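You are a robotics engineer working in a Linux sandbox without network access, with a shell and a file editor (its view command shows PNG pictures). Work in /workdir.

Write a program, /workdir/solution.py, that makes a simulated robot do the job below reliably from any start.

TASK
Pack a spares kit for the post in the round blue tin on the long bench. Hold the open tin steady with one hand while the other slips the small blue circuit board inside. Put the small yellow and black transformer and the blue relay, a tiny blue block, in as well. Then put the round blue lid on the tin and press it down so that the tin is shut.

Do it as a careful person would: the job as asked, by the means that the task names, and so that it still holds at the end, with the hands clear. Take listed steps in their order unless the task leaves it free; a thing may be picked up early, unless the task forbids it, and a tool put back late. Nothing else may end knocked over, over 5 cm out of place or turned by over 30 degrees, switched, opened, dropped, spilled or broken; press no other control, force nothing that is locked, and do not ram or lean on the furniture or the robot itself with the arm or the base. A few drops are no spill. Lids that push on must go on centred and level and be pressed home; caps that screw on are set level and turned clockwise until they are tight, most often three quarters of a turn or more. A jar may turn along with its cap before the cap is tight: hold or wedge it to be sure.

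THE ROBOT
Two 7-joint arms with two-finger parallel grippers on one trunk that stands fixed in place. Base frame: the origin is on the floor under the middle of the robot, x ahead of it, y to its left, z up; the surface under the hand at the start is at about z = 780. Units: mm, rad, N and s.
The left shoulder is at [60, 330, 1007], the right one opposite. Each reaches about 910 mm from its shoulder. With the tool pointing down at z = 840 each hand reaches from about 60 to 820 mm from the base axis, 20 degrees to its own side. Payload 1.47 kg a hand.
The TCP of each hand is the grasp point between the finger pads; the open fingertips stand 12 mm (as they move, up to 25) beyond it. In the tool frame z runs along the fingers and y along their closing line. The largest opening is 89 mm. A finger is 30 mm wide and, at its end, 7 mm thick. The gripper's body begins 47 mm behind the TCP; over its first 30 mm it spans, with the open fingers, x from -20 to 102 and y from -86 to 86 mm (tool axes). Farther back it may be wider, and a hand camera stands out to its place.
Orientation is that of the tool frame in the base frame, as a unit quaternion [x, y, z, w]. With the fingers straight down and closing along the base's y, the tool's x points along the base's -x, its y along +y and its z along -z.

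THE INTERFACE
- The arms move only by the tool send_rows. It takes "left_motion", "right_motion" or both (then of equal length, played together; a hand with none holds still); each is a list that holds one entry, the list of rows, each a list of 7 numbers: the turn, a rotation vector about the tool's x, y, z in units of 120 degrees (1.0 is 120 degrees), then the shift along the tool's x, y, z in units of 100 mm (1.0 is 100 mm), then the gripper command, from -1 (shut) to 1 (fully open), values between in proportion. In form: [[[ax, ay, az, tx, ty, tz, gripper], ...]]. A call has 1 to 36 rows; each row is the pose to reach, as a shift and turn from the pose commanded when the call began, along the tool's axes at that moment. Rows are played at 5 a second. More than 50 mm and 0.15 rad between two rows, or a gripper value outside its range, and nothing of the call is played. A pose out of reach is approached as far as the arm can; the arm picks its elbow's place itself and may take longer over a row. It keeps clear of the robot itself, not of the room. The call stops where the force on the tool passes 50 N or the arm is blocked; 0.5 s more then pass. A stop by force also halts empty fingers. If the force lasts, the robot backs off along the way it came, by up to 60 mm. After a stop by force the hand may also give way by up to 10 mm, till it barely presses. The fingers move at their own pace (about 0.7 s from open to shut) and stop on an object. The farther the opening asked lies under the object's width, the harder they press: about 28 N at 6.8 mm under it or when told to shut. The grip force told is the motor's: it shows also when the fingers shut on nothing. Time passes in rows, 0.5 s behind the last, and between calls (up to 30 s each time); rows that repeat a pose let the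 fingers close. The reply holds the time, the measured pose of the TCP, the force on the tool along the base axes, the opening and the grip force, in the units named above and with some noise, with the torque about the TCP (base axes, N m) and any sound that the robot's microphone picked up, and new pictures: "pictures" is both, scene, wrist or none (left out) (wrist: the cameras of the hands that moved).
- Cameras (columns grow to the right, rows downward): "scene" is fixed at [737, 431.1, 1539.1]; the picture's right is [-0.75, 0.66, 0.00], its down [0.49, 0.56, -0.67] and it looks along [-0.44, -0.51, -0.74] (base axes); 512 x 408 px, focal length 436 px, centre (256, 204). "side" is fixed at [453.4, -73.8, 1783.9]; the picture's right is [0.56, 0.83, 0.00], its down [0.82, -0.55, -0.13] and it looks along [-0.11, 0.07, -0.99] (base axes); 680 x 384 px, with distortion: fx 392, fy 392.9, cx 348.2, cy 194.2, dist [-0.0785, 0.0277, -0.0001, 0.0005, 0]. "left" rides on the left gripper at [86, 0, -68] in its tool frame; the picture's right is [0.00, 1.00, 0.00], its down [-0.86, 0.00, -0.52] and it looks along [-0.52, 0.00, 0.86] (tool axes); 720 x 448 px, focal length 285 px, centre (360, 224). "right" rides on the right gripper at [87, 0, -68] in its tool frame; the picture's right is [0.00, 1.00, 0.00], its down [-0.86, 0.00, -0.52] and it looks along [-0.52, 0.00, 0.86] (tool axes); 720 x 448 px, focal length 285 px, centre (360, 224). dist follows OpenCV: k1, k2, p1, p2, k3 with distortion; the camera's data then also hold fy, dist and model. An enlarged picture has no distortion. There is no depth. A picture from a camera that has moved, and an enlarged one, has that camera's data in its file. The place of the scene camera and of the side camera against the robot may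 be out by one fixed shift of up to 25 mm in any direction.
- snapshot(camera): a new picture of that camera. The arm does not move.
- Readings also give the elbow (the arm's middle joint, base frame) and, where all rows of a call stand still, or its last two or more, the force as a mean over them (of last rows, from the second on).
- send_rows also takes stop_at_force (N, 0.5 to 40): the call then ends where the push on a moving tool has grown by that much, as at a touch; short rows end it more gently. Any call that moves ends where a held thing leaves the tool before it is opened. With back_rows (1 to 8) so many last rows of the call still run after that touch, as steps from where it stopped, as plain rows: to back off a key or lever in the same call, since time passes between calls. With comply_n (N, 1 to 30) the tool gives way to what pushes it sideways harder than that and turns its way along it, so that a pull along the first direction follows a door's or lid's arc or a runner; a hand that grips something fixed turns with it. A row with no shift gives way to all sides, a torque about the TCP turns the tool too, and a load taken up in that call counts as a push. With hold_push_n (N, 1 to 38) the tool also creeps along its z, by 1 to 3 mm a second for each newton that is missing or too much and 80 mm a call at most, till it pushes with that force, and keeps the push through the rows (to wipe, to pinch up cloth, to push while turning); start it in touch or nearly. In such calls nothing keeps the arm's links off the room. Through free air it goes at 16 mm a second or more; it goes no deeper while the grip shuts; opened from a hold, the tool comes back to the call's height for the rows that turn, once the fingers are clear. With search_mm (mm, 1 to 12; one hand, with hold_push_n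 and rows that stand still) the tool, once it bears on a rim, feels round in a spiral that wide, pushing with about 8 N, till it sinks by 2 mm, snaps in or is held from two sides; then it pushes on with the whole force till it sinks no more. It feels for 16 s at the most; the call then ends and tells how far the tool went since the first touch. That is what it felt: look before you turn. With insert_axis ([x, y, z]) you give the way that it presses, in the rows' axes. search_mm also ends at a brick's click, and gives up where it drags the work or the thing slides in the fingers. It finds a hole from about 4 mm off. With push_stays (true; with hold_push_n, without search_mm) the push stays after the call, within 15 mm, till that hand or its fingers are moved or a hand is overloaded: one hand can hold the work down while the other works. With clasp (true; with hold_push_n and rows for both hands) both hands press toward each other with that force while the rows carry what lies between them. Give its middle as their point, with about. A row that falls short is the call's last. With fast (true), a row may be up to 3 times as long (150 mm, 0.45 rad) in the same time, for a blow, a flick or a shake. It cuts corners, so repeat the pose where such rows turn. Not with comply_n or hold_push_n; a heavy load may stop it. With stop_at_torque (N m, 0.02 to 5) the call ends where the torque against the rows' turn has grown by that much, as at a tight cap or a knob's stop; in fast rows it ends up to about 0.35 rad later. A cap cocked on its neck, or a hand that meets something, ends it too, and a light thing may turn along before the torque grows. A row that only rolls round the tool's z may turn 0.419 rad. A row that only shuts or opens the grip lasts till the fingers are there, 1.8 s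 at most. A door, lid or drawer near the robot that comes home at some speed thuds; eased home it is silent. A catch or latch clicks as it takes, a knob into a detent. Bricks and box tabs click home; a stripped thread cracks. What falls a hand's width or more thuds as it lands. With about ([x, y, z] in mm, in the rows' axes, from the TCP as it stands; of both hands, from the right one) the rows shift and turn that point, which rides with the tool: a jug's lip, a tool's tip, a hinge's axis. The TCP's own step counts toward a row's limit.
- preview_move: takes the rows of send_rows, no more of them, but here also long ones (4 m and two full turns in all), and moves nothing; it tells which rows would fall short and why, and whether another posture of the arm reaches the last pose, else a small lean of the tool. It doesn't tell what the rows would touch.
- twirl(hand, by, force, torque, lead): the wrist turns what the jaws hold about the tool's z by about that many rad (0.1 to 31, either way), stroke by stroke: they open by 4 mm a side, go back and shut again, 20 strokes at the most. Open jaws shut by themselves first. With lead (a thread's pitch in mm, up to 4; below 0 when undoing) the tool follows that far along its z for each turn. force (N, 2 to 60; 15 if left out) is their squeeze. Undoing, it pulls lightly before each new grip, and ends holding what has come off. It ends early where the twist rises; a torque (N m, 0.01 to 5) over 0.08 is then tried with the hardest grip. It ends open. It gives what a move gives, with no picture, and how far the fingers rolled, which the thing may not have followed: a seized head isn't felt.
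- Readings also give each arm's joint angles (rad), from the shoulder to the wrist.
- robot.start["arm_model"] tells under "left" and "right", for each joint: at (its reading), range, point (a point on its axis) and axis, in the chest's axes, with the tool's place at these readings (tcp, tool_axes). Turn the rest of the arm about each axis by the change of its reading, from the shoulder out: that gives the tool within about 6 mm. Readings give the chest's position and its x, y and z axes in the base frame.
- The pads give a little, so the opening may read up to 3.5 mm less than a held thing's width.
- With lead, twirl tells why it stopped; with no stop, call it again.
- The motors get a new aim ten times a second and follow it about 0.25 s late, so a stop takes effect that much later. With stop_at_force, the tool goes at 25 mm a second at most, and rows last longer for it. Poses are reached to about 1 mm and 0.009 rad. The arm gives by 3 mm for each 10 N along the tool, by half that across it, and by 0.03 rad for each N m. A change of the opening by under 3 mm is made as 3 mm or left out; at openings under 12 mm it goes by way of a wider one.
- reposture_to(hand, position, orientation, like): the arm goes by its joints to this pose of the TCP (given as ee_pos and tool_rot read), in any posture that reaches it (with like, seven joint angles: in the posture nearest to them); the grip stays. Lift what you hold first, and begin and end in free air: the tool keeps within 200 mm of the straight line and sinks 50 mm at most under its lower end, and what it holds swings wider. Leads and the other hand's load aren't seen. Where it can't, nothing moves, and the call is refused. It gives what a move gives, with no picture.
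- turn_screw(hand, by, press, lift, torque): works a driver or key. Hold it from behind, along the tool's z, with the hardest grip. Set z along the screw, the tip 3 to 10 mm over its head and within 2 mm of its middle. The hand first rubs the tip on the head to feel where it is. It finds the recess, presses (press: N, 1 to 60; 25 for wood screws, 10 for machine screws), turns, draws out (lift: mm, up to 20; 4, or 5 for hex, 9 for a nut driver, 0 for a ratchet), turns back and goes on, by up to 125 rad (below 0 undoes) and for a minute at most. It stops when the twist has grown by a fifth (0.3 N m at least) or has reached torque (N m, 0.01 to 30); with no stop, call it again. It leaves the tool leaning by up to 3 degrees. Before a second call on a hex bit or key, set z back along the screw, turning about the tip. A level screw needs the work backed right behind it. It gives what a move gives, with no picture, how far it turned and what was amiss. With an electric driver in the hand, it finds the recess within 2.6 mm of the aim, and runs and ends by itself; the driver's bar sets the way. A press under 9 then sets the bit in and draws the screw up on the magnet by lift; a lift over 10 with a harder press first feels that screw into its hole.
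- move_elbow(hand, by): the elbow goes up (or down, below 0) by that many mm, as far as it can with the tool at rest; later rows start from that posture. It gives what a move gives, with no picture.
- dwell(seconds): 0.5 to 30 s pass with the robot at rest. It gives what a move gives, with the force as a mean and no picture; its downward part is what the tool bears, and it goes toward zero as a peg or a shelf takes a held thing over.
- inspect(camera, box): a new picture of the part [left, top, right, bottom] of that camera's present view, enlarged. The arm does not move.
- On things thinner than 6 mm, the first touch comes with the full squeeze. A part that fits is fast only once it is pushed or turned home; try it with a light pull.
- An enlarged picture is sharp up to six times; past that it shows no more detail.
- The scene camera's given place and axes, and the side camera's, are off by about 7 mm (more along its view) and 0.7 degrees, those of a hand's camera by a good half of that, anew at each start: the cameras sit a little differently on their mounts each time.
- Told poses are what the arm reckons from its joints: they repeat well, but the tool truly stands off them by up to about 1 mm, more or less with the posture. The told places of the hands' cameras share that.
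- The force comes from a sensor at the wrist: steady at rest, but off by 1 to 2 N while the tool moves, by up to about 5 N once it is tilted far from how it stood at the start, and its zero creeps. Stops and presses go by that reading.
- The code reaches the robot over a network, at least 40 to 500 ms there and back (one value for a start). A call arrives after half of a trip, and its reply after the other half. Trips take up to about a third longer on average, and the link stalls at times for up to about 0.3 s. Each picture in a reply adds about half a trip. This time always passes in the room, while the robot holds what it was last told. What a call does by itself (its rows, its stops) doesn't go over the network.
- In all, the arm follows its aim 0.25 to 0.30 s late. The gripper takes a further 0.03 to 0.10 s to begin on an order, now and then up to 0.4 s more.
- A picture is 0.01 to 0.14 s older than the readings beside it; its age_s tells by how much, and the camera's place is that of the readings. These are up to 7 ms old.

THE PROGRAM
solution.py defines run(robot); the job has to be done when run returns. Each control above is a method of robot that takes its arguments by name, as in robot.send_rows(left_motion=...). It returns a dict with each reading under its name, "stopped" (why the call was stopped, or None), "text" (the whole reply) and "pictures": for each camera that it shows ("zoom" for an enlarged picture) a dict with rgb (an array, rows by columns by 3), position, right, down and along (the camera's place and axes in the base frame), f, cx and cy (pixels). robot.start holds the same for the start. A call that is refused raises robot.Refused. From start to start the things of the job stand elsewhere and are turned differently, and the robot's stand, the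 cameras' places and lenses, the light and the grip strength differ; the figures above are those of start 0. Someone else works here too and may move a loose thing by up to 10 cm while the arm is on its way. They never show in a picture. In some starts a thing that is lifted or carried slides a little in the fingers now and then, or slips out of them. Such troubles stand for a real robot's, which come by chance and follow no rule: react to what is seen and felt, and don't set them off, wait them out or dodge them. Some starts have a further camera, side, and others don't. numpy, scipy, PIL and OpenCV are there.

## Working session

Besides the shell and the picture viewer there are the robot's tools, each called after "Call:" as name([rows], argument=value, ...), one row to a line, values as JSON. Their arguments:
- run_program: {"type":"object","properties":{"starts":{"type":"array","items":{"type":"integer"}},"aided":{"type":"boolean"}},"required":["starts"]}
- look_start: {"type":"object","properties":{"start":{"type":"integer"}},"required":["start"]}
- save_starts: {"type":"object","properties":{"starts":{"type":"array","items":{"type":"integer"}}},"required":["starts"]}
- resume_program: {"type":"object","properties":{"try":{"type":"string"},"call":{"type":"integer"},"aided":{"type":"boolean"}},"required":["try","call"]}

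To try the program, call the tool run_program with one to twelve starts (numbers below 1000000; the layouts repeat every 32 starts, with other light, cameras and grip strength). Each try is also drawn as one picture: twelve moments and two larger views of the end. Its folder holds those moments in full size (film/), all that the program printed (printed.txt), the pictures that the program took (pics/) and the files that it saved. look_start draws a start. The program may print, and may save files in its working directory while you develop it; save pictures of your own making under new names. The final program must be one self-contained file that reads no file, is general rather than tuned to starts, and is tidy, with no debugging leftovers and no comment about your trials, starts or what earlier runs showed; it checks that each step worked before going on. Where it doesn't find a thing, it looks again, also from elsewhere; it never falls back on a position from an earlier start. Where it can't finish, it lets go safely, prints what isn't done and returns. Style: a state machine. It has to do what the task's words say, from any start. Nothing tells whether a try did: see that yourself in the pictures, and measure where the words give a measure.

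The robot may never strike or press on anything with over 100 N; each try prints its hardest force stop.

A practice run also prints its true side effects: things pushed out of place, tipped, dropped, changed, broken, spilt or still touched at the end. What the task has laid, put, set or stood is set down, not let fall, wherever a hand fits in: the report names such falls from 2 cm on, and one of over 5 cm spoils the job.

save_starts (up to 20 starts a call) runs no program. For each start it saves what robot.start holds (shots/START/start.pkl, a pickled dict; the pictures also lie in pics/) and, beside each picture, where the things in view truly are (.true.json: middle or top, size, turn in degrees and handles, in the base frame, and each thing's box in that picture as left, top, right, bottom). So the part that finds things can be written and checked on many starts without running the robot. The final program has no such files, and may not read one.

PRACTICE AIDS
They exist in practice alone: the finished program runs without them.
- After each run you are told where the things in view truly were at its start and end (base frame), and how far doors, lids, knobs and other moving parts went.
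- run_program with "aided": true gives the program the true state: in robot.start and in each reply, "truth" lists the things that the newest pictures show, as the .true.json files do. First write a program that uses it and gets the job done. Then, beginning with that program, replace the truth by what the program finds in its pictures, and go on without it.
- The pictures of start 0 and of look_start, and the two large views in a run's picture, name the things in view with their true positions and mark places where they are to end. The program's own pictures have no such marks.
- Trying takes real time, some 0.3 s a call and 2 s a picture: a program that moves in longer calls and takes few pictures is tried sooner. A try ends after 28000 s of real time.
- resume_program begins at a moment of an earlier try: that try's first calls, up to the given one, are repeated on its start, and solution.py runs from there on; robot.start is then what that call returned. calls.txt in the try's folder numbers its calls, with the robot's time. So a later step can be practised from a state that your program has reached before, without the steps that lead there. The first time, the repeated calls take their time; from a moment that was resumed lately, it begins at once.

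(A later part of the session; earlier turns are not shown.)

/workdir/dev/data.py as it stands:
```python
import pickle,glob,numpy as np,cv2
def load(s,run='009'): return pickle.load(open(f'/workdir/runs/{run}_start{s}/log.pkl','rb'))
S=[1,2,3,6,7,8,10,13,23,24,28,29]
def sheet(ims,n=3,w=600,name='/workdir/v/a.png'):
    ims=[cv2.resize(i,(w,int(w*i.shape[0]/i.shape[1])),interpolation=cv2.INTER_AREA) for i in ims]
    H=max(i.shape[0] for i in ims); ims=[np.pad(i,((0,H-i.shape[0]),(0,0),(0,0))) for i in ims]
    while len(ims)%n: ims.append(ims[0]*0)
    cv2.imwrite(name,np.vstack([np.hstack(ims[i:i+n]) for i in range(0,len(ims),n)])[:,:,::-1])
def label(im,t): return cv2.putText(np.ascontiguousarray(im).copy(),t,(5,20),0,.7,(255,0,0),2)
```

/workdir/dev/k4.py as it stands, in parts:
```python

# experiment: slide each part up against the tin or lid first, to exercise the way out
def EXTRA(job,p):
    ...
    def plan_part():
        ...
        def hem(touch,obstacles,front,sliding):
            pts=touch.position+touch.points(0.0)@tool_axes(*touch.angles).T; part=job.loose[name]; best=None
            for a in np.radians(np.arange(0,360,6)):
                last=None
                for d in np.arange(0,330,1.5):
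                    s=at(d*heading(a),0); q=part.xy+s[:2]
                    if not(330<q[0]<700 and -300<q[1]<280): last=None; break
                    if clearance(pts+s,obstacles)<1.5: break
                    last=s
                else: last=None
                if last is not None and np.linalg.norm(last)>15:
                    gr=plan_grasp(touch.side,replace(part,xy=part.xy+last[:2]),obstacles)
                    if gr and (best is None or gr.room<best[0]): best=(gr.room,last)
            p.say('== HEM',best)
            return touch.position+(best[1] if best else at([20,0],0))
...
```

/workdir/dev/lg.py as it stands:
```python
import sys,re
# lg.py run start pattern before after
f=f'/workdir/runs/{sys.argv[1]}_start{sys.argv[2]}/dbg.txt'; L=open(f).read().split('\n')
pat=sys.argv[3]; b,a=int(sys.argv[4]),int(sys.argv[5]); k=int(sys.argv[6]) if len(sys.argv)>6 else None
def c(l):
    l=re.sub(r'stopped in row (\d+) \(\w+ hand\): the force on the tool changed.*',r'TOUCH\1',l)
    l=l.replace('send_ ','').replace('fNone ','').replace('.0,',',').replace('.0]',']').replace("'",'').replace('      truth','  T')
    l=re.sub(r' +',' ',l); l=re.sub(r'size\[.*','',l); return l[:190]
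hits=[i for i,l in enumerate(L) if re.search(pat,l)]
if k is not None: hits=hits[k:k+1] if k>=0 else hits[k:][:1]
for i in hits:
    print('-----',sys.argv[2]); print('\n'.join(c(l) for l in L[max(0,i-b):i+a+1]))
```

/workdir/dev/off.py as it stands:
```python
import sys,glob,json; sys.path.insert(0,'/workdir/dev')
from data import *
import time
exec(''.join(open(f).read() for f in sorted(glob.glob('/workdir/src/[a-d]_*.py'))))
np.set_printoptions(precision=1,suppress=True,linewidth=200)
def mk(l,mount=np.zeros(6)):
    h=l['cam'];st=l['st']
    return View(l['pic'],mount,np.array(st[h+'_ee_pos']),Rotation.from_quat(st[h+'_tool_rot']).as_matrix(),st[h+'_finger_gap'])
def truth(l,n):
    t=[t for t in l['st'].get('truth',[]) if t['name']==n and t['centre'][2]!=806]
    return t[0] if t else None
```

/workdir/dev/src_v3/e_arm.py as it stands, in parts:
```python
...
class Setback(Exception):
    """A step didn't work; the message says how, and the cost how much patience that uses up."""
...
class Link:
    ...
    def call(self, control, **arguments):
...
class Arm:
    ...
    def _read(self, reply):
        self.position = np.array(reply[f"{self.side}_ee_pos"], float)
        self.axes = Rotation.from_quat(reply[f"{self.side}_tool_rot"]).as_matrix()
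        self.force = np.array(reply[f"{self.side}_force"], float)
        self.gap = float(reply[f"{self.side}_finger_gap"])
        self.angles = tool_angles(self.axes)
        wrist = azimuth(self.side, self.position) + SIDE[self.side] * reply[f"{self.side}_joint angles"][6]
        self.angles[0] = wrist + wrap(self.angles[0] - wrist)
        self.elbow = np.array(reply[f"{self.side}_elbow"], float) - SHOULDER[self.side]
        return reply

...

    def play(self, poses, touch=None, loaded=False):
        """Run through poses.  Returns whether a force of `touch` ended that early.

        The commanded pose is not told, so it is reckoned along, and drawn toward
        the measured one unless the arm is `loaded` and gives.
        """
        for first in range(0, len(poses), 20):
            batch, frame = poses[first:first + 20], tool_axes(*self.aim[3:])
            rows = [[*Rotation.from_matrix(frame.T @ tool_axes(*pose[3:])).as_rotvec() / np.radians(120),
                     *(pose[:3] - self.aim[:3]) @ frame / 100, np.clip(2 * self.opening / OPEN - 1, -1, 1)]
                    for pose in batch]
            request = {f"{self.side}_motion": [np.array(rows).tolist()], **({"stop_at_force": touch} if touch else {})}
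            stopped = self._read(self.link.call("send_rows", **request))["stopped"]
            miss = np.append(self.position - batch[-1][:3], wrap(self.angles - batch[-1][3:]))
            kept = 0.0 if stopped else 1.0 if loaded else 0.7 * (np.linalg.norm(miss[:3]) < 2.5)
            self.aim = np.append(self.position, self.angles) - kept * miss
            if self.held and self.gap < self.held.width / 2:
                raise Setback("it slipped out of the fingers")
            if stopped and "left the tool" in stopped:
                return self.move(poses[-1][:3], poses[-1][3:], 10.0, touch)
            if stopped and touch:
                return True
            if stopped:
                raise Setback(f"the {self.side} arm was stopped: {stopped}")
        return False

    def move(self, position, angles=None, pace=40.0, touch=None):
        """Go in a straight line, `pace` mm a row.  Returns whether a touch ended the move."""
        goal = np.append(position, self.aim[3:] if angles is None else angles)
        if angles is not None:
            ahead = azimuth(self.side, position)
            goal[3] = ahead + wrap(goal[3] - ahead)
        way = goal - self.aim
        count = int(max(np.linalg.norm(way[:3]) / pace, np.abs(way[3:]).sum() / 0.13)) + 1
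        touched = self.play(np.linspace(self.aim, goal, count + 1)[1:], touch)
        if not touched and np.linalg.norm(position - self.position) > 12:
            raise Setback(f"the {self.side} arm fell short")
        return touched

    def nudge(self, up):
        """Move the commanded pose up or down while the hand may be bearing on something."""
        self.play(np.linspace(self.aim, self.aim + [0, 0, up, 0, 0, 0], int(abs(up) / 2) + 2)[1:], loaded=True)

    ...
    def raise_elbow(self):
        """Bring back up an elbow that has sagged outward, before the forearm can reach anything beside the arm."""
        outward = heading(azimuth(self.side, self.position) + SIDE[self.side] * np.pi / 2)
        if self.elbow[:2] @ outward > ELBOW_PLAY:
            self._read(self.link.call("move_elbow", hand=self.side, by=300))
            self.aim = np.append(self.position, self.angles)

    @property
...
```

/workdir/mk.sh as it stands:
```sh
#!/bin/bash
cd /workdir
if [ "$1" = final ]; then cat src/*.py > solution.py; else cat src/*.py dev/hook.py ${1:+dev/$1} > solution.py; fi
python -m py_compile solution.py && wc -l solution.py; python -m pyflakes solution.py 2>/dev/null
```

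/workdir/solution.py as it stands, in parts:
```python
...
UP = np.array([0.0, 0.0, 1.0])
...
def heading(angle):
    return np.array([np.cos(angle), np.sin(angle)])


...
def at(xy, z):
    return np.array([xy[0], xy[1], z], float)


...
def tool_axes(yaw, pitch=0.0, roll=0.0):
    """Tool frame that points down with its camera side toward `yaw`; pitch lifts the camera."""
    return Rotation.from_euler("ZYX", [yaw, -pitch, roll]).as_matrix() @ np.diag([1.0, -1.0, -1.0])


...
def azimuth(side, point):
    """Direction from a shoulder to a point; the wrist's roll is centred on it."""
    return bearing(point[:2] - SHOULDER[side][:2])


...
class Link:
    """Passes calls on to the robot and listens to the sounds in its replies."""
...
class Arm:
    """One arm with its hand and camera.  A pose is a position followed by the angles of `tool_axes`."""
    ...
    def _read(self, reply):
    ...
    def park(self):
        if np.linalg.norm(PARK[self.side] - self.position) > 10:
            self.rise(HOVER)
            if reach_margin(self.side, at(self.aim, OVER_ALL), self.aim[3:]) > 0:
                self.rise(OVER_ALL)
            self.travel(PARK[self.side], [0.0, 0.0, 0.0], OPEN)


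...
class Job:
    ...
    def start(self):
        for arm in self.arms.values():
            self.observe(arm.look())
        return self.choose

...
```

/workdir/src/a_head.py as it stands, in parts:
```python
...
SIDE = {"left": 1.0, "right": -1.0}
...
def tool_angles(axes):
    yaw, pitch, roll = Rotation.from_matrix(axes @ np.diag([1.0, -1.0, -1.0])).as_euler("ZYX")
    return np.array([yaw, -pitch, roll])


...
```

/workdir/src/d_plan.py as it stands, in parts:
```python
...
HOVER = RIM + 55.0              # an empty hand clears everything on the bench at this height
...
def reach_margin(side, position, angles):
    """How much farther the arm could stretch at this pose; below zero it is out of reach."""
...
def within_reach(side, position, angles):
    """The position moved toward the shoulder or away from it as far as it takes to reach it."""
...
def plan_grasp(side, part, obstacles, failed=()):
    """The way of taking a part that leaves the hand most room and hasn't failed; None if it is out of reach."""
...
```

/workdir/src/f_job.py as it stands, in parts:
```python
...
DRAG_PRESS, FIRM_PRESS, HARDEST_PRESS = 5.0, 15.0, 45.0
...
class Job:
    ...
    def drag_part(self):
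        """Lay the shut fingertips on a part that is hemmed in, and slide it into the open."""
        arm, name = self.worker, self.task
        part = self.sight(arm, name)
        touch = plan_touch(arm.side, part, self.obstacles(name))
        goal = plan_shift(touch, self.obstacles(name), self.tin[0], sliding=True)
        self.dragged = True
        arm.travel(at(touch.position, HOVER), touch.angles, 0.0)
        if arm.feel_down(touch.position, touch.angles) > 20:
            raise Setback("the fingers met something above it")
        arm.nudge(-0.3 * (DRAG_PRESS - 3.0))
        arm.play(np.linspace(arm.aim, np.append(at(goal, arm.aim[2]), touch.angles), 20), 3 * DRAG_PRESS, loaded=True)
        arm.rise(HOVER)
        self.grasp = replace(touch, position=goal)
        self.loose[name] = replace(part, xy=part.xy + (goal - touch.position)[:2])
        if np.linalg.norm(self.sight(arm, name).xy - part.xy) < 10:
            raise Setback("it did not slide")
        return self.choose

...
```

```bash
cd /workdir && python dev/lg.py 024 26 "fell short" 22 6 0; python dev/lg.py 024 30 "fell short" 14 3 0; grep -a "calls\|send_rows" runs/024_start26/calls.txt | sed -n '100,104p' | cut -c1-300
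```

```text
----- 26
 plan_grasp left [496. 120.4 816.4] [328. 0. 0.] op54.0 w34.0 sc15.9 room15.3 awkFalse
 plan_grasp left [482.9 104.7 816.4] [328. 0. 0.] op54.0 w34.0 sc16.0 room12.1 awkFalse
 plan_grasp left [460.9 86.7 816.4] [328. 0. 0.] op54.0 w34.0 sc12.0 room8.0 awkFalse
 plan_grasp left [382.2 39. 815.7] [238. 0. 0.] op62.0 w42.0 sc8.0 room8.4 awkFalse
 plan_grasp left [429.6 24. 815.7] [238. 0. 0.] op62.0 w42.0 sc11.3 room19.8 awkFalse
 plan_grasp left [456.2 9.1 815.7] [238. 0. 0.] op62.0 w42.0 sc11.3 room21.2 awkFalse
 plan_grasp left [472.9 -7.1 815.7] [238. 0. 0.] op62.0 w42.0 sc11.3 room16.4 awkFalse
 plan_grasp left [484.7 -25.3 815.7] [238. 0. 0.] op62.0 w42.0 sc7.2 room8.0 awkFalse
 plan_grasp left [497.9 -39. 813.6] [238. 24. 0.] op62.0 w42.0 sc-0.1 room9.2 awkTrue
 plan_grasp left [504.8 -89.8 816.4] [328. 0. 0.] op54.0 w34.0 sc-7.8 room-1.3 awkTrue
 plan_grasp left [ 500.8 -136.7 816.4] [328. 0. 0.] op54.0 w34.0 sc10.2 room13.3 awkTrue
 plan_grasp left [617.9 -97.1 815.9] [328. 12. 0.] op54.0 w34.0 sc8.9 room14.1 awkTrue
 plan_grasp left [632.3 -97.5 815.9] [328. 12. 0.] op48.0 w34.0 sc-5.1 room1.8 awkTrue
 plan_grasp left [ 660.2 -112. 815.9] [328. 12. 0.] op43.0 w34.0 sc-14.8 room-5.1 awkTrue
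== HEM (-5.117862140027993, array([ 22. , -208.8, 0. ]))
108 221.0 l n2 p[648.8 90.1 920.2] a[-22.4 -0.1 -0.2] F[-0.3 -0.6 0.6] g0.0 
109 222.1 move_ l n0 p[648.7 90.3 919.9] a[-22.5 -0.1 -0.2] F[ 0.2 -0.8 0.5] g0.0 (ELBOW, array([0.2, 0.6, 0.3]), [269.9, 280.1, 1212.2]) 
110 226.2 l n17 f4.0 p[648.2 90.2 839.5] a[-22. -0. 0.2] F[-0.1 -0.4 0.4] g0.0 
111 228.2 l n13 f3.0 p[648.3 90.2 834.3] a[-22. -0. 0.2] F[ 0. -1.1 1. ] g0.0 TOUCH7
112 229.0 l n1 p[648.3 90.3 834.3] a[-22. -0. 0.2] F[ 0. -0.7 0.7] g0.0 
113 236.3 l n20 f15.0 p[664. -64.3 834. ] a[-22.1 0.2 0. ] F[-0.1 -0.4 0. ] g0.0 
114 237.3 l n5 p[662.6 -63.2 851.2] a[-22.1 0.3 0.1] F[-0.1 -0.7 0.5] g0.0 
!! SETBACK the left arm fell short
== recover transformer
115 238.2 l n4 p[660.6 -62.5 859. ] a[-22.1 0.2 0. ] F[-0.1 -0.7 0.4] g0.0 
!! SETBACK the left arm fell short
== recover transformer
116 239.2 l n4 p[658.9 -61.7 881.5] a[-22.1 0.5 -0. ] F[-0.2 -0.6 0. ] g0.0 
!! SETBACK the left arm fell short
----- 30
 plan_grasp left [479.7 -79.9 815.7] [390. 0. 0.] op62.0 w42.0 sc11.1 room11.5 awkFalse
 plan_grasp left [ 486.4 -119.7 813.6] [210. 24. 0.] op51.0 w42.0 sc-7.0 room5.2 awkTrue
 plan_grasp left [ 462.5 -207.9 816.4] [300. 0. 0.] op43.0 w34.0 sc6.6 room4.5 awkFalse
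 plan_grasp left [ 474.7 -237.5 814.3] [300. 24. 0.] op43.0 w34.0 sc-27.5 room-11.7 awkTrue
 plan_grasp left [ 547.1 -191.8 815.9] [300. 12. 0.] op54.0 w34.0 sc8.8 room15.9 awkTrue
 plan_grasp left [ 572.5 -177. 815.9] [300. 12. 0.] op54.0 w34.0 sc8.8 room17.1 awkTrue
 plan_grasp left [ 613.2 -222.2 814.3] [300. 24. 0.] op43.0 w34.0 sc-11.1 room-0.7 awkTrue
== HEM (-11.723989932066388, array([ -66.4, -312.5, 0. ]))
 93 184.9 l n5 p[553.5 54.8 919.8] a[-29.2 -0.3 0.1] F[0.2 0.2 0. ] g0.0 
 94 188.9 l n17 f4.0 p[553.1 54.4 838.8] a[-29.3 -0.1 0.1] F[0.2 0.3 0.1] g0.0 
 95 191.0 l n13 f3.0 p[553.3 53.8 834.6] a[-29.3 -0.1 0.1] F[-0.1 0.2 0.2] g0.0 TOUCH7
 96 191.8 l n1 p[553. 54.3 834.4] a[-29.3 -0.1 0.1] F[ 0.6 -0.1 2. ] g0.0 
 97 205.1 l n20 f15.0 p[ 489.1 -250.7 834.4] a[-29.2 0.4 0.1] F[0. 0.3 0. ] g0.0 
 98 206.1 l n5 p[ 487.2 -248.8 851.8] a[-29.2 0.4 0.1] F[0.1 0.5 0.1] g0.0 
!! SETBACK the left arm fell short
== recover transformer
 99 207.1 l n4 p[ 485.6 -247. 868.5] a[-29.2 0.4 0.1] F[ 0.6 0.5 -0.1] g0.0 
!! SETBACK the left arm fell short
135 256.5 s send_rows
136 257.4 s send_rows
137 258.2 s send_rows
138 259.1 s send_rows
139 259.9 s send_rows
```

```bash
cd /workdir && for s in 0 27; do grep -E "^==|SETBACK|plan_touch|plan_shift|plan_grasp" runs/024_start$s/dbg.txt | tr -s ' ' | cut -c1-110 | grep -v calibrate | uniq; echo; done | head -120
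```

```text
== start None
== choose None
== choose left camera
== choose right camera
 plan_grasp left [649.3 24.5 800.8] [326.5 0. 0. ] op80.0 w60.0 sc15.9 room39.9 awkFalse
 plan_grasp right [649.3 24.5 800.8] [326.5 0. 0. ] op80.0 w60.0 sc15.4 room39.9 awkFalse
== drag_part board
 plan_touch left [650.2 21.8 813.3] [-27.6 0. 0. ] op0.0 w0.0 sc8.0 room0.0 awkFalse
 plan_grasp left [557.1 189.5 800.8] [326.5 0. 0. ] op80.0 w60.0 sc15.1 room13.6 awkFalse
 plan_grasp left [561.2 144.4 800.8] [326.5 0. 0. ] op80.0 w60.0 sc15.9 room25.5 awkFalse
 plan_grasp left [557.9 124.4 800.8] [326.5 0. 0. ] op80.0 w60.0 sc15.9 room30.9 awkFalse
 plan_grasp left [553.2 109.2 800.8] [326.5 0. 0. ] op80.0 w60.0 sc15.9 room28.8 awkFalse
 plan_grasp left [547.1 96.8 800.8] [326.5 0. 0. ] op80.0 w60.0 sc15.9 room21.9 awkFalse
 plan_grasp left [539.8 85.6 800.8] [326.5 0. 0. ] op80.0 w60.0 sc15.9 room17.8 awkFalse
 plan_grasp left [540.2 72.1 800.8] [326.5 0. 0. ] op74.0 w60.0 sc10.2 room7.9 awkFalse
 plan_grasp left [613.8 23.8 800.8] [326.5 0. 0. ] op80.0 w60.0 sc5.5 room9.3 awkTrue
 plan_grasp left [619.3 20.5 800.8] [326.5 0. 0. ] op80.0 w60.0 sc8.9 room15.7 awkTrue
 plan_grasp left [615.8 22.2 800.8] [326.5 0. 0. ] op80.0 w60.0 sc15.2 room11.8 awkFalse
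 plan_grasp left [614.2 21.8 800.8] [326.5 0. 0. ] op80.0 w60.0 sc15.3 room10.7 awkFalse
 plan_grasp left [615.9 18.2 800.8] [326.5 0. 0. ] op80.0 w60.0 sc16.0 room14.2 awkFalse
 plan_grasp left [619.4 15.3 800.8] [326.5 0. 0. ] op80.0 w60.0 sc16.0 room18.8 awkFalse
 plan_grasp left [621.7 12.6 800.8] [326.5 0. 0. ] op80.0 w60.0 sc16.0 room22.3 awkFalse
 plan_grasp left [622.8 9.6 800.8] [326.5 0. 0. ] op80.0 w60.0 sc16.0 room25.2 awkFalse
 plan_grasp left [625.5 7.6 800.8] [326.5 0. 0. ] op80.0 w60.0 sc16.0 room28.5 awkFalse
 plan_grasp left [627.2 5.1 800.8] [326.5 0. 0. ] op80.0 w60.0 sc16.0 room31.5 awkFalse
 plan_grasp left [629. 2.8 800.8] [326.5 0. 0. ] op80.0 w60.0 sc16.0 room34.4 awkFalse
 plan_grasp left [626.1 -4.9 800.8] [326.5 0. 0. ] op80.0 w60.0 sc16.0 room38.5 awkFalse
 plan_grasp left [ 510. -171.1 800.8] [326.5 0. 0. ] op80.0 w60.0 sc15.9 room21.1 awkFalse
 plan_grasp left [ 525.9 -179.5 800.8] [326.5 0. 0. ] op80.0 w60.0 sc15.2 room14.2 awkFalse
 plan_grasp left [ 524. -176.7 800.8] [326.5 0. 0. ] op80.0 w60.0 sc7.4 room17.0 awkTrue
 plan_grasp left [ 590.5 -222.9 805.1] [326.5 24. 0. ] op80.0 w60.0 sc3.9 room15.8 awkTrue
 plan_grasp left [ 590.4 -221.4 805.1] [326.5 24. 0. ] op80.0 w60.0 sc6.7 room15.3 awkTrue
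== HEM (7.895030292278609, array([-104.1, 46.4, 0. ]))
== choose board
== plan_part board
 plan_grasp left [542. 71.9 800.8] [326.5 0. 0. ] op74.0 w60.0 sc9.8 room7.2 awkFalse
 plan_grasp right [542. 71.9 800.8] [326.5 0. 0. ] op74.0 w60.0 sc9.2 room7.2 awkFalse
== hold_tin board
== pick_part board
 plan_grasp left [540.3 72.2 800.8] [326.5 0. 0. ] op80.0 w60.0 sc10.5 room7.5 awkFalse
== place_part board
== check_part board
== choose board
 plan_grasp left [546.6 6.2 816.4] [42.5 0. 0. ] op54.0 w34.0 sc15.3 room65.0 awkFalse
 plan_grasp right [546.6 6.2 816.4] [42.5 0. 0. ] op54.0 w34.0 sc15.9 room65.0 awkFalse
== drag_part transformer
 plan_touch right [542. 3.4 831.3] [34.7 0. 0. ] op0.0 w0.0 sc8.0 room0.0 awkFalse
 plan_grasp right [533.2 140.9 816.4] [42.5 0. 0. ] op43.0 w34.0 sc3.0 room2.0 awkFalse
 plan_grasp right [524.2 103.8 815.7] [132.5 0. 0. ] op56.0 w42.0 sc4.4 room6.1 awkFalse
 plan_grasp right [517. 89.5 815.7] [132.5 0. 0. ] op62.0 w42.0 sc9.0 room9.2 awkFalse
 plan_grasp right [510.1 80.4 815.7] [312.5 0. 0. ] op62.0 w42.0 sc10.5 room10.7 awkFalse
 plan_grasp right [503.2 73.5 815.7] [312.5 0. 0. ] op62.0 w42.0 sc10.6 room10.7 awkFalse
 plan_grasp right [496.4 67.4 815.7] [312.5 0. 0. ] op62.0 w42.0 sc11.1 room11.7 awkFalse
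 plan_grasp right [489.5 61.7 815.7] [312.5 0. 0. ] op62.0 w42.0 sc11.2 room12.8 awkFalse
 plan_grasp right [483.2 55.4 815.7] [312.5 0. 0. ] op62.0 w42.0 sc11.2 room13.6 awkFalse
 plan_grasp right [476.3 49.3 815.7] [312.5 0. 0. ] op62.0 w42.0 sc11.0 room11.6 awkFalse
 plan_grasp right [468.8 43.2 815.7] [312.5 0. 0. ] op56.0 w42.0 sc7.1 room9.7 awkFalse
 plan_grasp right [457. 41.2 815.7] [132.5 0. 0. ] op51.0 w42.0 sc-0.4 room3.4 awkFalse
 plan_grasp right [439.8 30.1 816.4] [42.5 0. 0. ] op43.0 w34.0 sc-7.8 room-5.2 awkFalse
 plan_grasp right [418.7 17.9 816.4] [42.5 0. 0. ] op43.0 w34.0 sc-2.4 room2.2 awkTrue
 plan_grasp right [402.4 23.3 816.4] [42.5 0. 0. ] op43.0 w34.0 sc-5.4 room-3.6 awkFalse
 plan_grasp right [427.1 8.1 816.4] [42.5 0. 0. ] op54.0 w34.0 sc12.1 room8.0 awkFalse
 plan_grasp right [439.7 -3.2 816.4] [42.5 0. 0. ] op54.0 w34.0 sc14.5 room9.7 awkFalse
 plan_grasp right [447.4 -13.1 816.4] [42.5 0. 0. ] op54.0 w34.0 sc13.0 room8.7 awkFalse
 plan_grasp right [455.8 -21.6 816.4] [42.5 0. 0. ] op54.0 w34.0 sc14.0 room9.3 awkFalse
 plan_grasp right [463.5 -29.1 816.4] [42.5 0. 0. ] op54.0 w34.0 sc14.7 room9.8 awkFalse
 plan_grasp right [469.2 -36.9 816.4] [42.5 0. 0. ] op54.0 w34.0 sc12.9 room8.6 awkFalse
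 plan_grasp right [474.3 -44.8 816.4] [42.5 0. 0. ] op54.0 w34.0 sc10.9 room7.3 awkFalse
 plan_grasp right [483.2 -49.4 816.4] [42.5 0. 0. ] op54.0 w34.0 sc9.5 room10.5 awkTrue
 plan_grasp right [488.1 -58.5 816.4] [42.5 0. 0. ] op54.0 w34.0 sc7.2 room8.6 awkTrue
 plan_grasp right [490.6 -72.1 816.4] [42.5 0. 0. ] op54.0 w34.0 sc-0.6 room3.5 awkTrue
 plan_grasp right [492.3 -91.1 816.4] [42.5 0. 0. ] op54.0 w34.0 sc-9.7 room-2.6 awkTrue
 plan_grasp right [ 494.6 -140.5 813.6] [132.5 24. 0. ] op62.0 w42.0 sc0.9 room10.1 awkTrue
 plan_grasp right [ 455.9 -283.9 816.4] [42.5 0. 0. ] op54.0 w34.0 sc10.0 room12.2 awkTrue
 plan_grasp right [ 514.4 -209.3 815.7] [312.5 0. 0. ] op62.0 w42.0 sc11.5 room21.8 awkFalse
 plan_grasp right [ 547.1 -194.4 816.4] [42.5 0. 0. ] op54.0 w34.0 sc13.1 room8.9 awkFalse
 plan_grasp right [ 570.3 -212.7 816.4] [42.5 0. 0. ] op54.0 w34.0 sc15.7 room23.1 awkFalse
== HEM (-5.178074629449171, array([-97. , 31.5, 0. ]))
== choose transformer
== plan_part transformer
 plan_grasp left [443.9 36.2 813.6] [306. 24. 0.] op56.0 w42.0 sc-5.2 room5.5 awkTrue
 plan_grasp right [443.9 36.2 813.6] [306. 24. 0.] op56.0 w42.0 sc-5.9 room5.5 awkTrue
== pick_part transformer
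 plan_grasp left [441.1 27. 816.4] [41.5 0. 0. ] op43.0 w34.0 sc-6.2 room-3.6 awkFalse
== place_part transformer
== check_part transformer
== choose transformer
 plan_grasp left [ 536.1 -235.9 810.9] [248. 24. 0.] op36.0 w16.0 sc6.3 room55.0 awkTrue
 plan_grasp right [ 532.3 -245.3 813. ] [68. 0. 0.] op36.0 w16.0 sc15.5 room62.7 awkFalse
== drag_part relay
 plan_touch right [ 533.1 -245.9 821.3] [10.1 0. 0. ] op0.0 w0.0 sc8.0 room0.0 awkFalse
 plan_grasp right [466.4 48.5 813. ] [67. 0. 0.] op30.0 w16.0 sc-11.3 room-6.9 awkFalse
 plan_grasp right [438.1 31.6 813. ] [67. 0. 0.] op25.0 w16.0 sc-8.4 room-5.0 awkFalse
 plan_grasp right [ 477.4 -112.2 812.2] [157. 12. 0.] op37.0 w28.0 sc-12.2 room0.0 awkTrue
 plan_grasp right [ 473.1 -142. 812.8] [337. 0. 0.] op48.0 w28.0 sc4.2 room5.8 awkFalse
 plan_grasp right [ 469.6 -158.5 812.8] [337. 0. 0.] op48.0 w28.0 sc9.2 room9.1 awkFalse
 plan_grasp right [ 468.8 -174.5 812.8] [337. 0. 0.] op48.0 w28.0 sc11.6 room14.6 awkFalse
 plan_grasp right [ 466.2 -185.7 812.8] [337. 0. 0.] op48.0 w28.0 sc11.6 room16.3 awkFalse
 plan_grasp right [ 462.7 -194.7 812.8] [337. 0. 0.] op48.0 w28.0 sc11.6 room16.6 awkFalse
 plan_grasp right [ 459. -203.1 812.8] [337. 0. 0.] op48.0 w28.0 sc11.6 room16.7 awkFalse
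 plan_grasp right [ 455. -211.1 812.8] [337. 0. 0.] op48.0 w28.0 sc11.7 room17.0 awkFalse
 plan_grasp right [ 448.9 -218.5 812.8] [337. 0. 0.] op48.0 w28.0 sc11.7 room16.0 awkFalse
 plan_grasp right [ 442.1 -226.5 812.8] [337. 0. 0.] op48.0 w28.0 sc9.2 room9.1 awkFalse
 plan_grasp right [ 430.4 -241.8 813. ] [67. 0. 0.] op36.0 w16.0 sc14.4 room11.2 awkFalse
 plan_grasp right [ 417.6 -245.9 813. ] [67. 0. 0.] op36.0 w16.0 sc15.5 room12.8 awkFalse
 plan_grasp right [ 433.1 -256.4 813. ] [67. 0. 0.] op36.0 w16.0 sc15.5 room24.9 awkFalse
 plan_grasp right [ 445. -264.6 813. ] [67. 0. 0.] op36.0 w16.0 sc15.5 room22.0 awkFalse
 plan_grasp right [ 451.8 -272.3 813. ] [67. 0. 0.] op36.0 w16.0 sc15.5 room17.7 awkFalse
 plan_grasp right [ 456.3 -280. 813. ] [67. 0. 0.] op36.0 w16.0 sc15.5 room12.3 awkFalse
 plan_grasp right [ 460.5 -282.9 813. ] [67. 0. 0.] op36.0 w16.0 sc14.6 room11.7 awkFalse
== HEM (-6.945755994504879, array([-63.9, 300.8, 0. ]))
!! SETBACK it is not where it was seen
== recover relay
== choose relay
== plan_part relay
 plan_grasp left [ 575.8 -199.2 812.2] [334. 12. 0.] op48.0 w28.0 sc4.7 room71.8 awkTrue
 plan_grasp right [ 580.4 -201.5 813. ] [64. 0. 0.] op36.0 w16.0 sc15.6 room78.7 awkFalse
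== pick_part relay
 plan_grasp right [ 585.4 -199.4 813. ] [67. 0. 0.] op36.0 w16.0 sc15.5 room83.3 awkFalse
== place_part relay
```

```bash
cd /workdir && grep -E "^ *[0-9]+ " runs/024_start26/dbg.txt | sed -n '114,126p;148,151p' | tr -s ' ' | cut -c1-120; python - <<'E'
import sys; sys.path.insert(0,'dev')
from off import *
for p in ([664,-64,834],[662,-63,851],[659,-62,881],[655,-60,920],[489,-250,834]): print(p,reach_margin('left',np.array(p,float),[np.radians(-22),0,0]))
E
```

```text
114 237.3 send_ l n5 fNone p[662.6 -63.2 851.2] a[-22.1 0.3 0.1] F[-0.1 -0.7 0.5] g0.0 
115 238.2 send_ l n4 fNone p[660.6 -62.5 859. ] a[-22.1 0.2 0. ] F[-0.1 -0.7 0.4] g0.0 
116 239.2 send_ l n4 fNone p[658.9 -61.7 881.5] a[-22.1 0.5 -0. ] F[-0.2 -0.6 0. ] g0.0 
117 240.1 send_ l n2 fNone p[657.1 -60.9 890.9] a[-22.1 0.5 -0.1] F[-0.2 -0.4 0.1] g0.0 
118 240.9 send_ l n2 fNone p[656.3 -59.9 898.4] a[-22.1 0.7 -0.1] F[ 0. -0.9 0.7] g0.0 
119 242.6 send_ l n2 fNone p[654.4 -58.8 919.8] a[-22.1 1.1 -0.3] F[-0.2 -0.6 0.3] g0.0 
120 243.7 send_ l n15 fNone p[637.8 -41.4 928.9] a[-21. 0.6 -0. ] F[ 0.1 -0.6 0. ] g88.9 
121 244.5 send_ l n14 fNone p[638. -39.7 929.7] a[-21. 0.5 -0. ] F[-0.1 -0.5 0.3] g88.9 
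122 245.4 send_ l n14 fNone p[636.9 -39.1 931.1] a[-20.9 -0. 0.1] F[ 0.1 -0.6 0.2] g88.9 
123 246.2 send_ l n14 fNone p[635.9 -38.2 932.4] a[-21. 0.1 0.1] F[ 0. -0.8 0.5] g88.9 
124 247.1 send_ l n14 fNone p[635.2 -37.4 933.6] a[-21. 0.1 0.1] F[ 0. -0.8 0.1] g88.9 
125 247.9 send_ l n14 fNone p[635.1 -35.9 934.2] a[-20.5 -0.6 -0.1] F[-0.2 -0.6 0.2] g88.9 
126 248.8 send_ l n14 fNone p[634.3 -35. 935.4] a[-20.5 -0.6 -0.1] F[ 0.1 -0.4 0.3] g88.9 
148 267.8 send_ l n13 fNone p[617.2 -10.7 958.7] a[-18.4 -4.4 0.8] F[ 0.1 -0.8 0.1] g88.9 
149 268.7 send_ l n13 fNone p[616.9 -9.5 960.6] a[-18.4 -4.8 1. ] F[ 0.2 -0.7 0.6] g88.9 
150 269.5 send_ l n13 fNone p[616.2 -8.8 961.2] a[-18.4 -4.8 1. ] F[-0.1 -0.7 0.3] g88.9 
151 270.4 send_ l n13 fNone p[615.2 -7.9 962.5] a[-18.4 -4.8 1. ] F[ 0. -0.7 0.3] g88.9 
[664, -64, 834] -7.376440075369715
[662, -63, 851] -7.333055104734285
[659, -62, 881] -9.206784079921363
[655, -60, 920] -13.259076003942482
[489, -250, 834] -7.644343272976016
```

```bash
cd /workdir && cat src/[a-e]_*.py > solution.py && cat >> solution.py <<'E'
np.set_printoptions(precision=2,suppress=True)
def run(robot):
    link=Link(robot); arm=Arm(link,'left')
    print(robot.start['text'][:700]); print(robot.start['left_joint angles'],arm.position,arm.elbow)
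    goal=arm.position-at(100*heading(azimuth('left',arm.position)),0)+50*UP
    q=Rotation.from_matrix(tool_axes(arm.angles[0])).as_quat().tolist()
    r=robot.reposture_to(hand='left',position=goal.tolist(),orientation=q,like=list(robot.start['left_joint angles']))
    print(r['text'][:500]); arm._read(r); arm.aim=np.append(arm.position,arm.angles)
    print(goal,arm.position,r['left_joint angles'],arm.elbow)
    arm.park(); print(arm.position,arm.elbow)
E
```

```text
(no output)
```

Call:
resume_program(try="024_start26", call=121, aided=true)

```text
start 26: the program ran to its end; ended at 252 s after 4 calls; force stops 0; side effects: none; picture: runs/025_start26/film.png
truly, at the start (base frame, mm): timing board middle [623.0, -53.0, 786.0], turned -41.0 degrees; biscuit tin middle [368.0, -99.0, 822.0], turned -174.0 degrees; transformer middle [649.0, 91.0, 795.0], turned -28.0 degrees; relay middle [647.0, -150.0, 790.0], turned -73.0 degrees; lid middle [400.0, 200.0, 797.0], turned 180.0 degrees; yellow pot middle [400.0, -290.0, 830.0], turned 180.0 degrees
truly, at the end (base frame, mm): timing board middle [363.0, -128.0, 790.0], turned -94.0 degrees; biscuit tin middle [367.0, -100.0, 822.0], turned -174.0 degrees; transformer middle [655.0, 35.0, 795.0], turned -28.0 degrees; relay middle [647.0, -150.0, 790.0], turned -73.0 degrees; lid middle [400.0, 200.0, 797.0], turned 180.0 degrees; yellow pot middle [400.0, -290.0, 830.0], turned 180.0 degrees; power board middle [540.0, -580.0, 813.0], turned -87.0 degrees; timing board middle [430.0, -760.0, 806.0], turned -85.0 degrees
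clock: 244.5
left_ee_pos: [638.2, -39.9, 929.5]
left_tool_rot: [0.983, -0.181, 0.004, 0.001]
left_force: [-0.1, -0.5, 0.3]
left_torque: [0.09, -0.01, 0.01]
left_finger_gap: 88.9
left_grip_force: 0.1
left_joint angles: [0.588, 1.377, 0.225, -0.072, -0.23, 1.826, 0.206]
left_elbow: [300.9, 155.1, 1013.0]
left hand out of reach, approached as far as the arm can: row 1 (row 1: joint 4 at its end (1 is at the shoulder); short by 38.0 mm and 0.017 rad)
right_ee_pos: [260.1, -480.4, 1099.7]
right_tool_rot: [1.0, -0.001, -0.002, -0.002]
right_force: [0.0, -0.4, -0.1]
right_torque: [0.06, -0.02, 0.01]
right_finger_gap: 88.9
right_grip_force: 0.1
right_joint angles: [-0.504, -0.764, -0.084, 2.29, -0.0
[0.588, 1.377, 0.225, -0.072, -0.23, 1.826, 0.206] [638.2 -39.9 929.5] [ 240.9 -174.9    6. ]
clock: 247.1
left_ee_pos: [554.1, 13.8, 980.3]
left_tool_rot: [0.984, -0.18, 0.002, 0.0]
left_force: [-0.1, -0.7, 0.3]
left_torque: [0.12, -0.02, 0.0]
left_finger_gap: 88.9
left_grip_force: 0.1
left_joint angles: [0.567, 0.389, 0.002, 1.492, -0.002, 1.255, 0.208]
left_elbow: [195.0, 244.0, 1258.0]
right_ee_pos: [260.1, -480.4, 1099.7]
right_tool_rot: [1.0, -0.001, -0.002, -0.002]
right_force: [-0.3, -0.7, 0.1]
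right_torque: [0.09, -0.06, 0.01]
right_finger_gap: 88.9
right_grip_force: 0.0
right_j
[553.96  13.99 979.5 ] [554.1  13.8 980.3] [0.567, 0.389, 0.002, 1.492, -0.002, 1.255, 0.208] [135. -86. 251.]
[ 271.5  330.6 1100.5] [-194.    19.8  225.1]
```

```bash
cd /workdir && python - <<'E'
import sys; sys.path.insert(0,'dev')
from off import *
R=[]
for d in glob.glob('runs/01[67]_*')+glob.glob('runs/023_*'):
    for l in pickle.load(open(d+'/log.pkl','rb')):
        h=l['cam']; st=l['st']; p=np.array(st[h+'_ee_pos']); a=tool_angles(Rotation.from_quat(st[h+'_tool_rot']).as_matrix())
        R.append((reach_margin(h,p,a),abs(st[h+'_joint angles'][3])))
R=np.array(R); R=R[R[:,0]>-50]; R=R[np.argsort(R[:,0])]
np.set_printoptions(precision=2); print(R[:12].T); print([ (round(m),round(R[np.argmin(abs(R[:,0]-m)),1],2)) for m in (10,20,40,80)])
E
python - <<'E'
def sub(f,a,b,n=1):
    s=open(f).read(); assert s.count(a)==n,(f,a,s.count(a)); open(f,'w').write(s.replace(a,b))
e='/workdir/src/e_arm.py'
sub(e,'''        wrist = azimuth(self.side, self.position) + SIDE[self.side] * reply[f"{self.side}_joint angles"][6]
''','''        self.joints = list(reply[f"{self.side}_joint angles"])
        wrist = azimuth(self.side, self.position) + SIDE[self.side] * self.joints[6]
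''')
sub(e,'''            raise Setback(f"the {self.side} arm fell short")
        return touched
''','''            self.bend_elbow()
            raise Setback(f"the {self.side} arm fell short")
        return touched

    def bend_elbow(self):
        """Draw up and in an arm that has been stretched straight; rows alone don't bend it again."""
        if abs(self.joints[3]) < 0.3:
            position = within_reach(self.side, at(self.position, max(self.position[2], self.safe_height)), self.angles)
            position[:2] -= 15 * heading(azimuth(self.side, position))
            self._settle("reposture_to", position=position.tolist(), like=self.joints,
                         orientation=Rotation.from_matrix(self.axes).as_quat().tolist())

    def _settle(self, control, **arguments):
        """Call a control that chooses its own way, and count on from where the hand then stands."""
        self._read(self.link.call(control, hand=self.side, **arguments))
        self.aim = np.append(self.position, self.angles)
''')
sub(e,'''            self._read(self.link.call("move_elbow", hand=self.side, by=300))
            self.aim = np.append(self.position, self.angles)
''','''            self._settle("move_elbow", by=300)
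''')
sub(e,'''    def play(self, poses, touch=None, loaded=False):
        """Run through poses.  Returns whether a force of `touch` ended that early.
''','''    def play(self, poses, touch=None, loaded=False, push=None):
        """Run through poses, bearing down with a force of `push`.  Returns whether a force of `touch` ended that early.
''')
sub(e,'''            request = {f"{self.side}_motion": [np.array(rows).tolist()], **({"stop_at_force": touch} if touch else {})}
            stopped = self._read(self.link.call("send_rows", **request))["stopped"]
''','''            request = {f"{self.side}_motion": [np.array(rows).tolist()], "stop_at_force": touch, "hold_push_n": push}
            reply = self.link.call("send_rows", **{key: value for key, value in request.items() if value})
            stopped = self._read(reply)["stopped"]
''')
sub(e,'kept = 0.0 if stopped else','kept = 0.0 if stopped or push else')
f='/workdir/src/f_job.py'
sub(f,'''        arm.nudge(-0.3 * (DRAG_PRESS - 3.0))
        arm.play(np.linspace(arm.aim, np.append(at(goal, arm.aim[2]), touch.angles), 20), 3 * DRAG_PRESS, loaded=True)
''','''        way = np.linspace(arm.aim, np.append(at(goal, arm.aim[2]), touch.angles), 17)
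        arm.play([arm.aim] * 3 + list(way), push=DRAG_PRESS)
''')
k='/workdir/dev/k4.py'
sub(k,"if not(330<q[0]<700 and -300<q[1]<280): last=None; break","if not(330<q[0]<700 and -300<q[1]<280) or reach_margin(touch.side,at(touch.position+s,HOVER),touch.angles)<10: last=None; break")
sub(k,"gr=plan_grasp(","gr=PG(")
sub(k,"# experiment: slide","PG=plan_grasp\n# experiment: slide")
E
cd /workdir; ./mk.sh k4.py
```

```text
[[ 0.05  3.58  5.43  7.5   9.04  9.72 11.62 12.71 14.4  19.57 20.08 21.15]
 [ 0.68  0.76  0.76  0.81  0.81  0.85  0.87  0.9   0.9   0.97  0.95  0.97]]
[(10, np.float64(0.86)), (20, np.float64(0.95)), (40, np.float64(1.15)), (80, np.float64(1.4))]
1661 solution.py
```

Call:
run_program(starts=[26,27,30,31], aided=true)

```text
start 26: the program ran to its end; ended at 522 s after 269 calls; force stops 0; side effects: none; picture: runs/026_start26/film.png
truly, at the start (base frame, mm): timing board middle [623.0, -53.0, 786.0], turned -41.0 degrees; biscuit tin middle [368.0, -99.0, 822.0], turned -174.0 degrees; transformer middle [649.0, 91.0, 795.0], turned -28.0 degrees; relay middle [647.0, -150.0, 790.0], turned -73.0 degrees; lid middle [400.0, 200.0, 797.0], turned 180.0 degrees; yellow pot middle [400.0, -290.0, 830.0], turned 180.0 degrees
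truly, at the end (base frame, mm): timing board middle [376.0, -77.0, 788.0], turned -105.0 degrees; biscuit tin middle [366.0, -102.0, 822.0], turned -173.0 degrees; transformer middle [346.0, -151.0, 805.0], turned 7.0 degrees; relay middle [313.0, -99.0, 794.0], turned 176.0 degrees; yellow pot middle [400.0, -290.0, 830.0], turned 180.0 degrees; power board middle [540.0, -580.0, 813.0], turned -87.0 degrees; timing board middle [430.0, -760.0, 806.0], turned -85.0 degrees
place_part (board): it slipped out of the fingers
shift_part (transformer): it slipped out of the fingers
The kit is packed and the tin is shut.

start 27: the program ran to its end; ended at 506 s after 238 calls; force stops 0; side effects: none; picture: runs/026_start27/film.png
truly, at the start (base frame, mm): timing board middle [620.0, -251.0, 786.0], turned -67.0 degrees; biscuit tin middle [361.0, -102.0, 822.0], turned -179.0 degrees; transformer middle [595.0, 15.0, 795.0], turned -161.0 degrees; relay middle [503.0, -254.0, 790.0], turned 158.0 degrees; yellow pot middle [400.0, -290.0, 830.0], turned 180.0 degrees; lid middle [400.0, 200.0, 797.0], turned 180.0 degrees
truly, at the end (base frame, mm): timing board middle [344.0, -109.0, 790.0], turned 90.0 degrees; biscuit tin middle [344.0, -143.0, 822.0], turned -178.0 degrees; transformer middle [346.0, -191.0, 799.0], turned 93.0 degrees; relay middle [292.0, -156.0, 792.0], turned -167.0 degrees; yellow pot middle [400.0, -290.0, 830.0], turned 180.0 degrees; lid middle [344.0, -143.0, 869.0], turned 180.0 degrees; power board middle [540.0, -580.0, 813.0], turned -87.0 degrees; timing board middle [430.0, -760.0, 806.0], turned -85.0 degrees
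plan_part (relay): it is not where it was seen
The kit is packed and the tin is shut.

start 30: the program ran to its end; ended at 391 s after 203 calls; force stops 1, the hardest at 50 N; side effects: none; picture: runs/026_start30/film.png
truly, at the start (base frame, mm): timing board middle [620.0, -97.0, 786.0], turned -11.0 degrees; biscuit tin middle [348.0, -108.0, 822.0], turned -87.0 degrees; transformer middle [554.0, 55.0, 795.0], turned -60.0 degrees; relay middle [571.0, -228.0, 790.0], turned -143.0 degrees; yellow pot middle [400.0, -290.0, 830.0], turned 180.0 degrees; lid middle [400.0, 200.0, 797.0], turned 180.0 degrees; power board middle [540.0, -580.0, 813.0], turned -87.0 degrees
truly, at the end (base frame, mm): timing board middle [364.0, -80.0, 790.0], turned 73.0 degrees; biscuit tin middle [353.0, -108.0, 822.0], turned -87.0 degrees; transformer middle [339.0, -153.0, 799.0], turned -17.0 degrees; relay middle [300.0, -105.0, 794.0], turned 177.0 degrees; yellow pot middle [400.0, -290.0, 830.0], turned 180.0 degrees; power board middle [540.0, -580.0, 813.0], turned -87.0 degrees; timing board middle [430.0, -760.0, 806.0], turned -85.0 degrees; lid middle [353.0, -108.0, 869.0], turned 179.0 degrees
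plan_part (relay): the right arm was stopped: stopped in row 9 (right hand): the force on the tool passed its limit at 50 N (the readings are from after the stop); the commanded pose is now the measured one
The kit is packed and the tin is shut.

start 31: the program ran to its end; ended at 473 s after 201 calls; force stops 0; side effects: none; picture: runs/026_start31/film.png
truly, at the start (base frame, mm): timing board middle [598.0, -60.0, 786.0], turned -97.0 degrees; biscuit tin middle [426.0, -102.0, 822.0], turned 11.0 degrees; transformer middle [640.0, 124.0, 795.0], turned 88.0 degrees; relay middle [601.0, -247.0, 790.0], turned 99.0 degrees; lid middle [450.0, 200.0, 797.0], turned 180.0 degrees; yellow pot middle [450.0, -290.0, 830.0], turned 180.0 degrees
truly, at the end (base frame, mm): timing board middle [430.0, -75.0, 790.0], turned 80.0 degrees; biscuit tin middle [424.0, -101.0, 822.0], turned 14.0 degrees; transformer middle [416.0, -153.0, 799.0], turned -100.0 degrees; relay middle [377.0, -94.0, 794.0], turned -8.0 degrees; yellow pot middle [450.0, -290.0, 830.0], turned 180.0 degrees
The kit is packed and the tin is shut.
```

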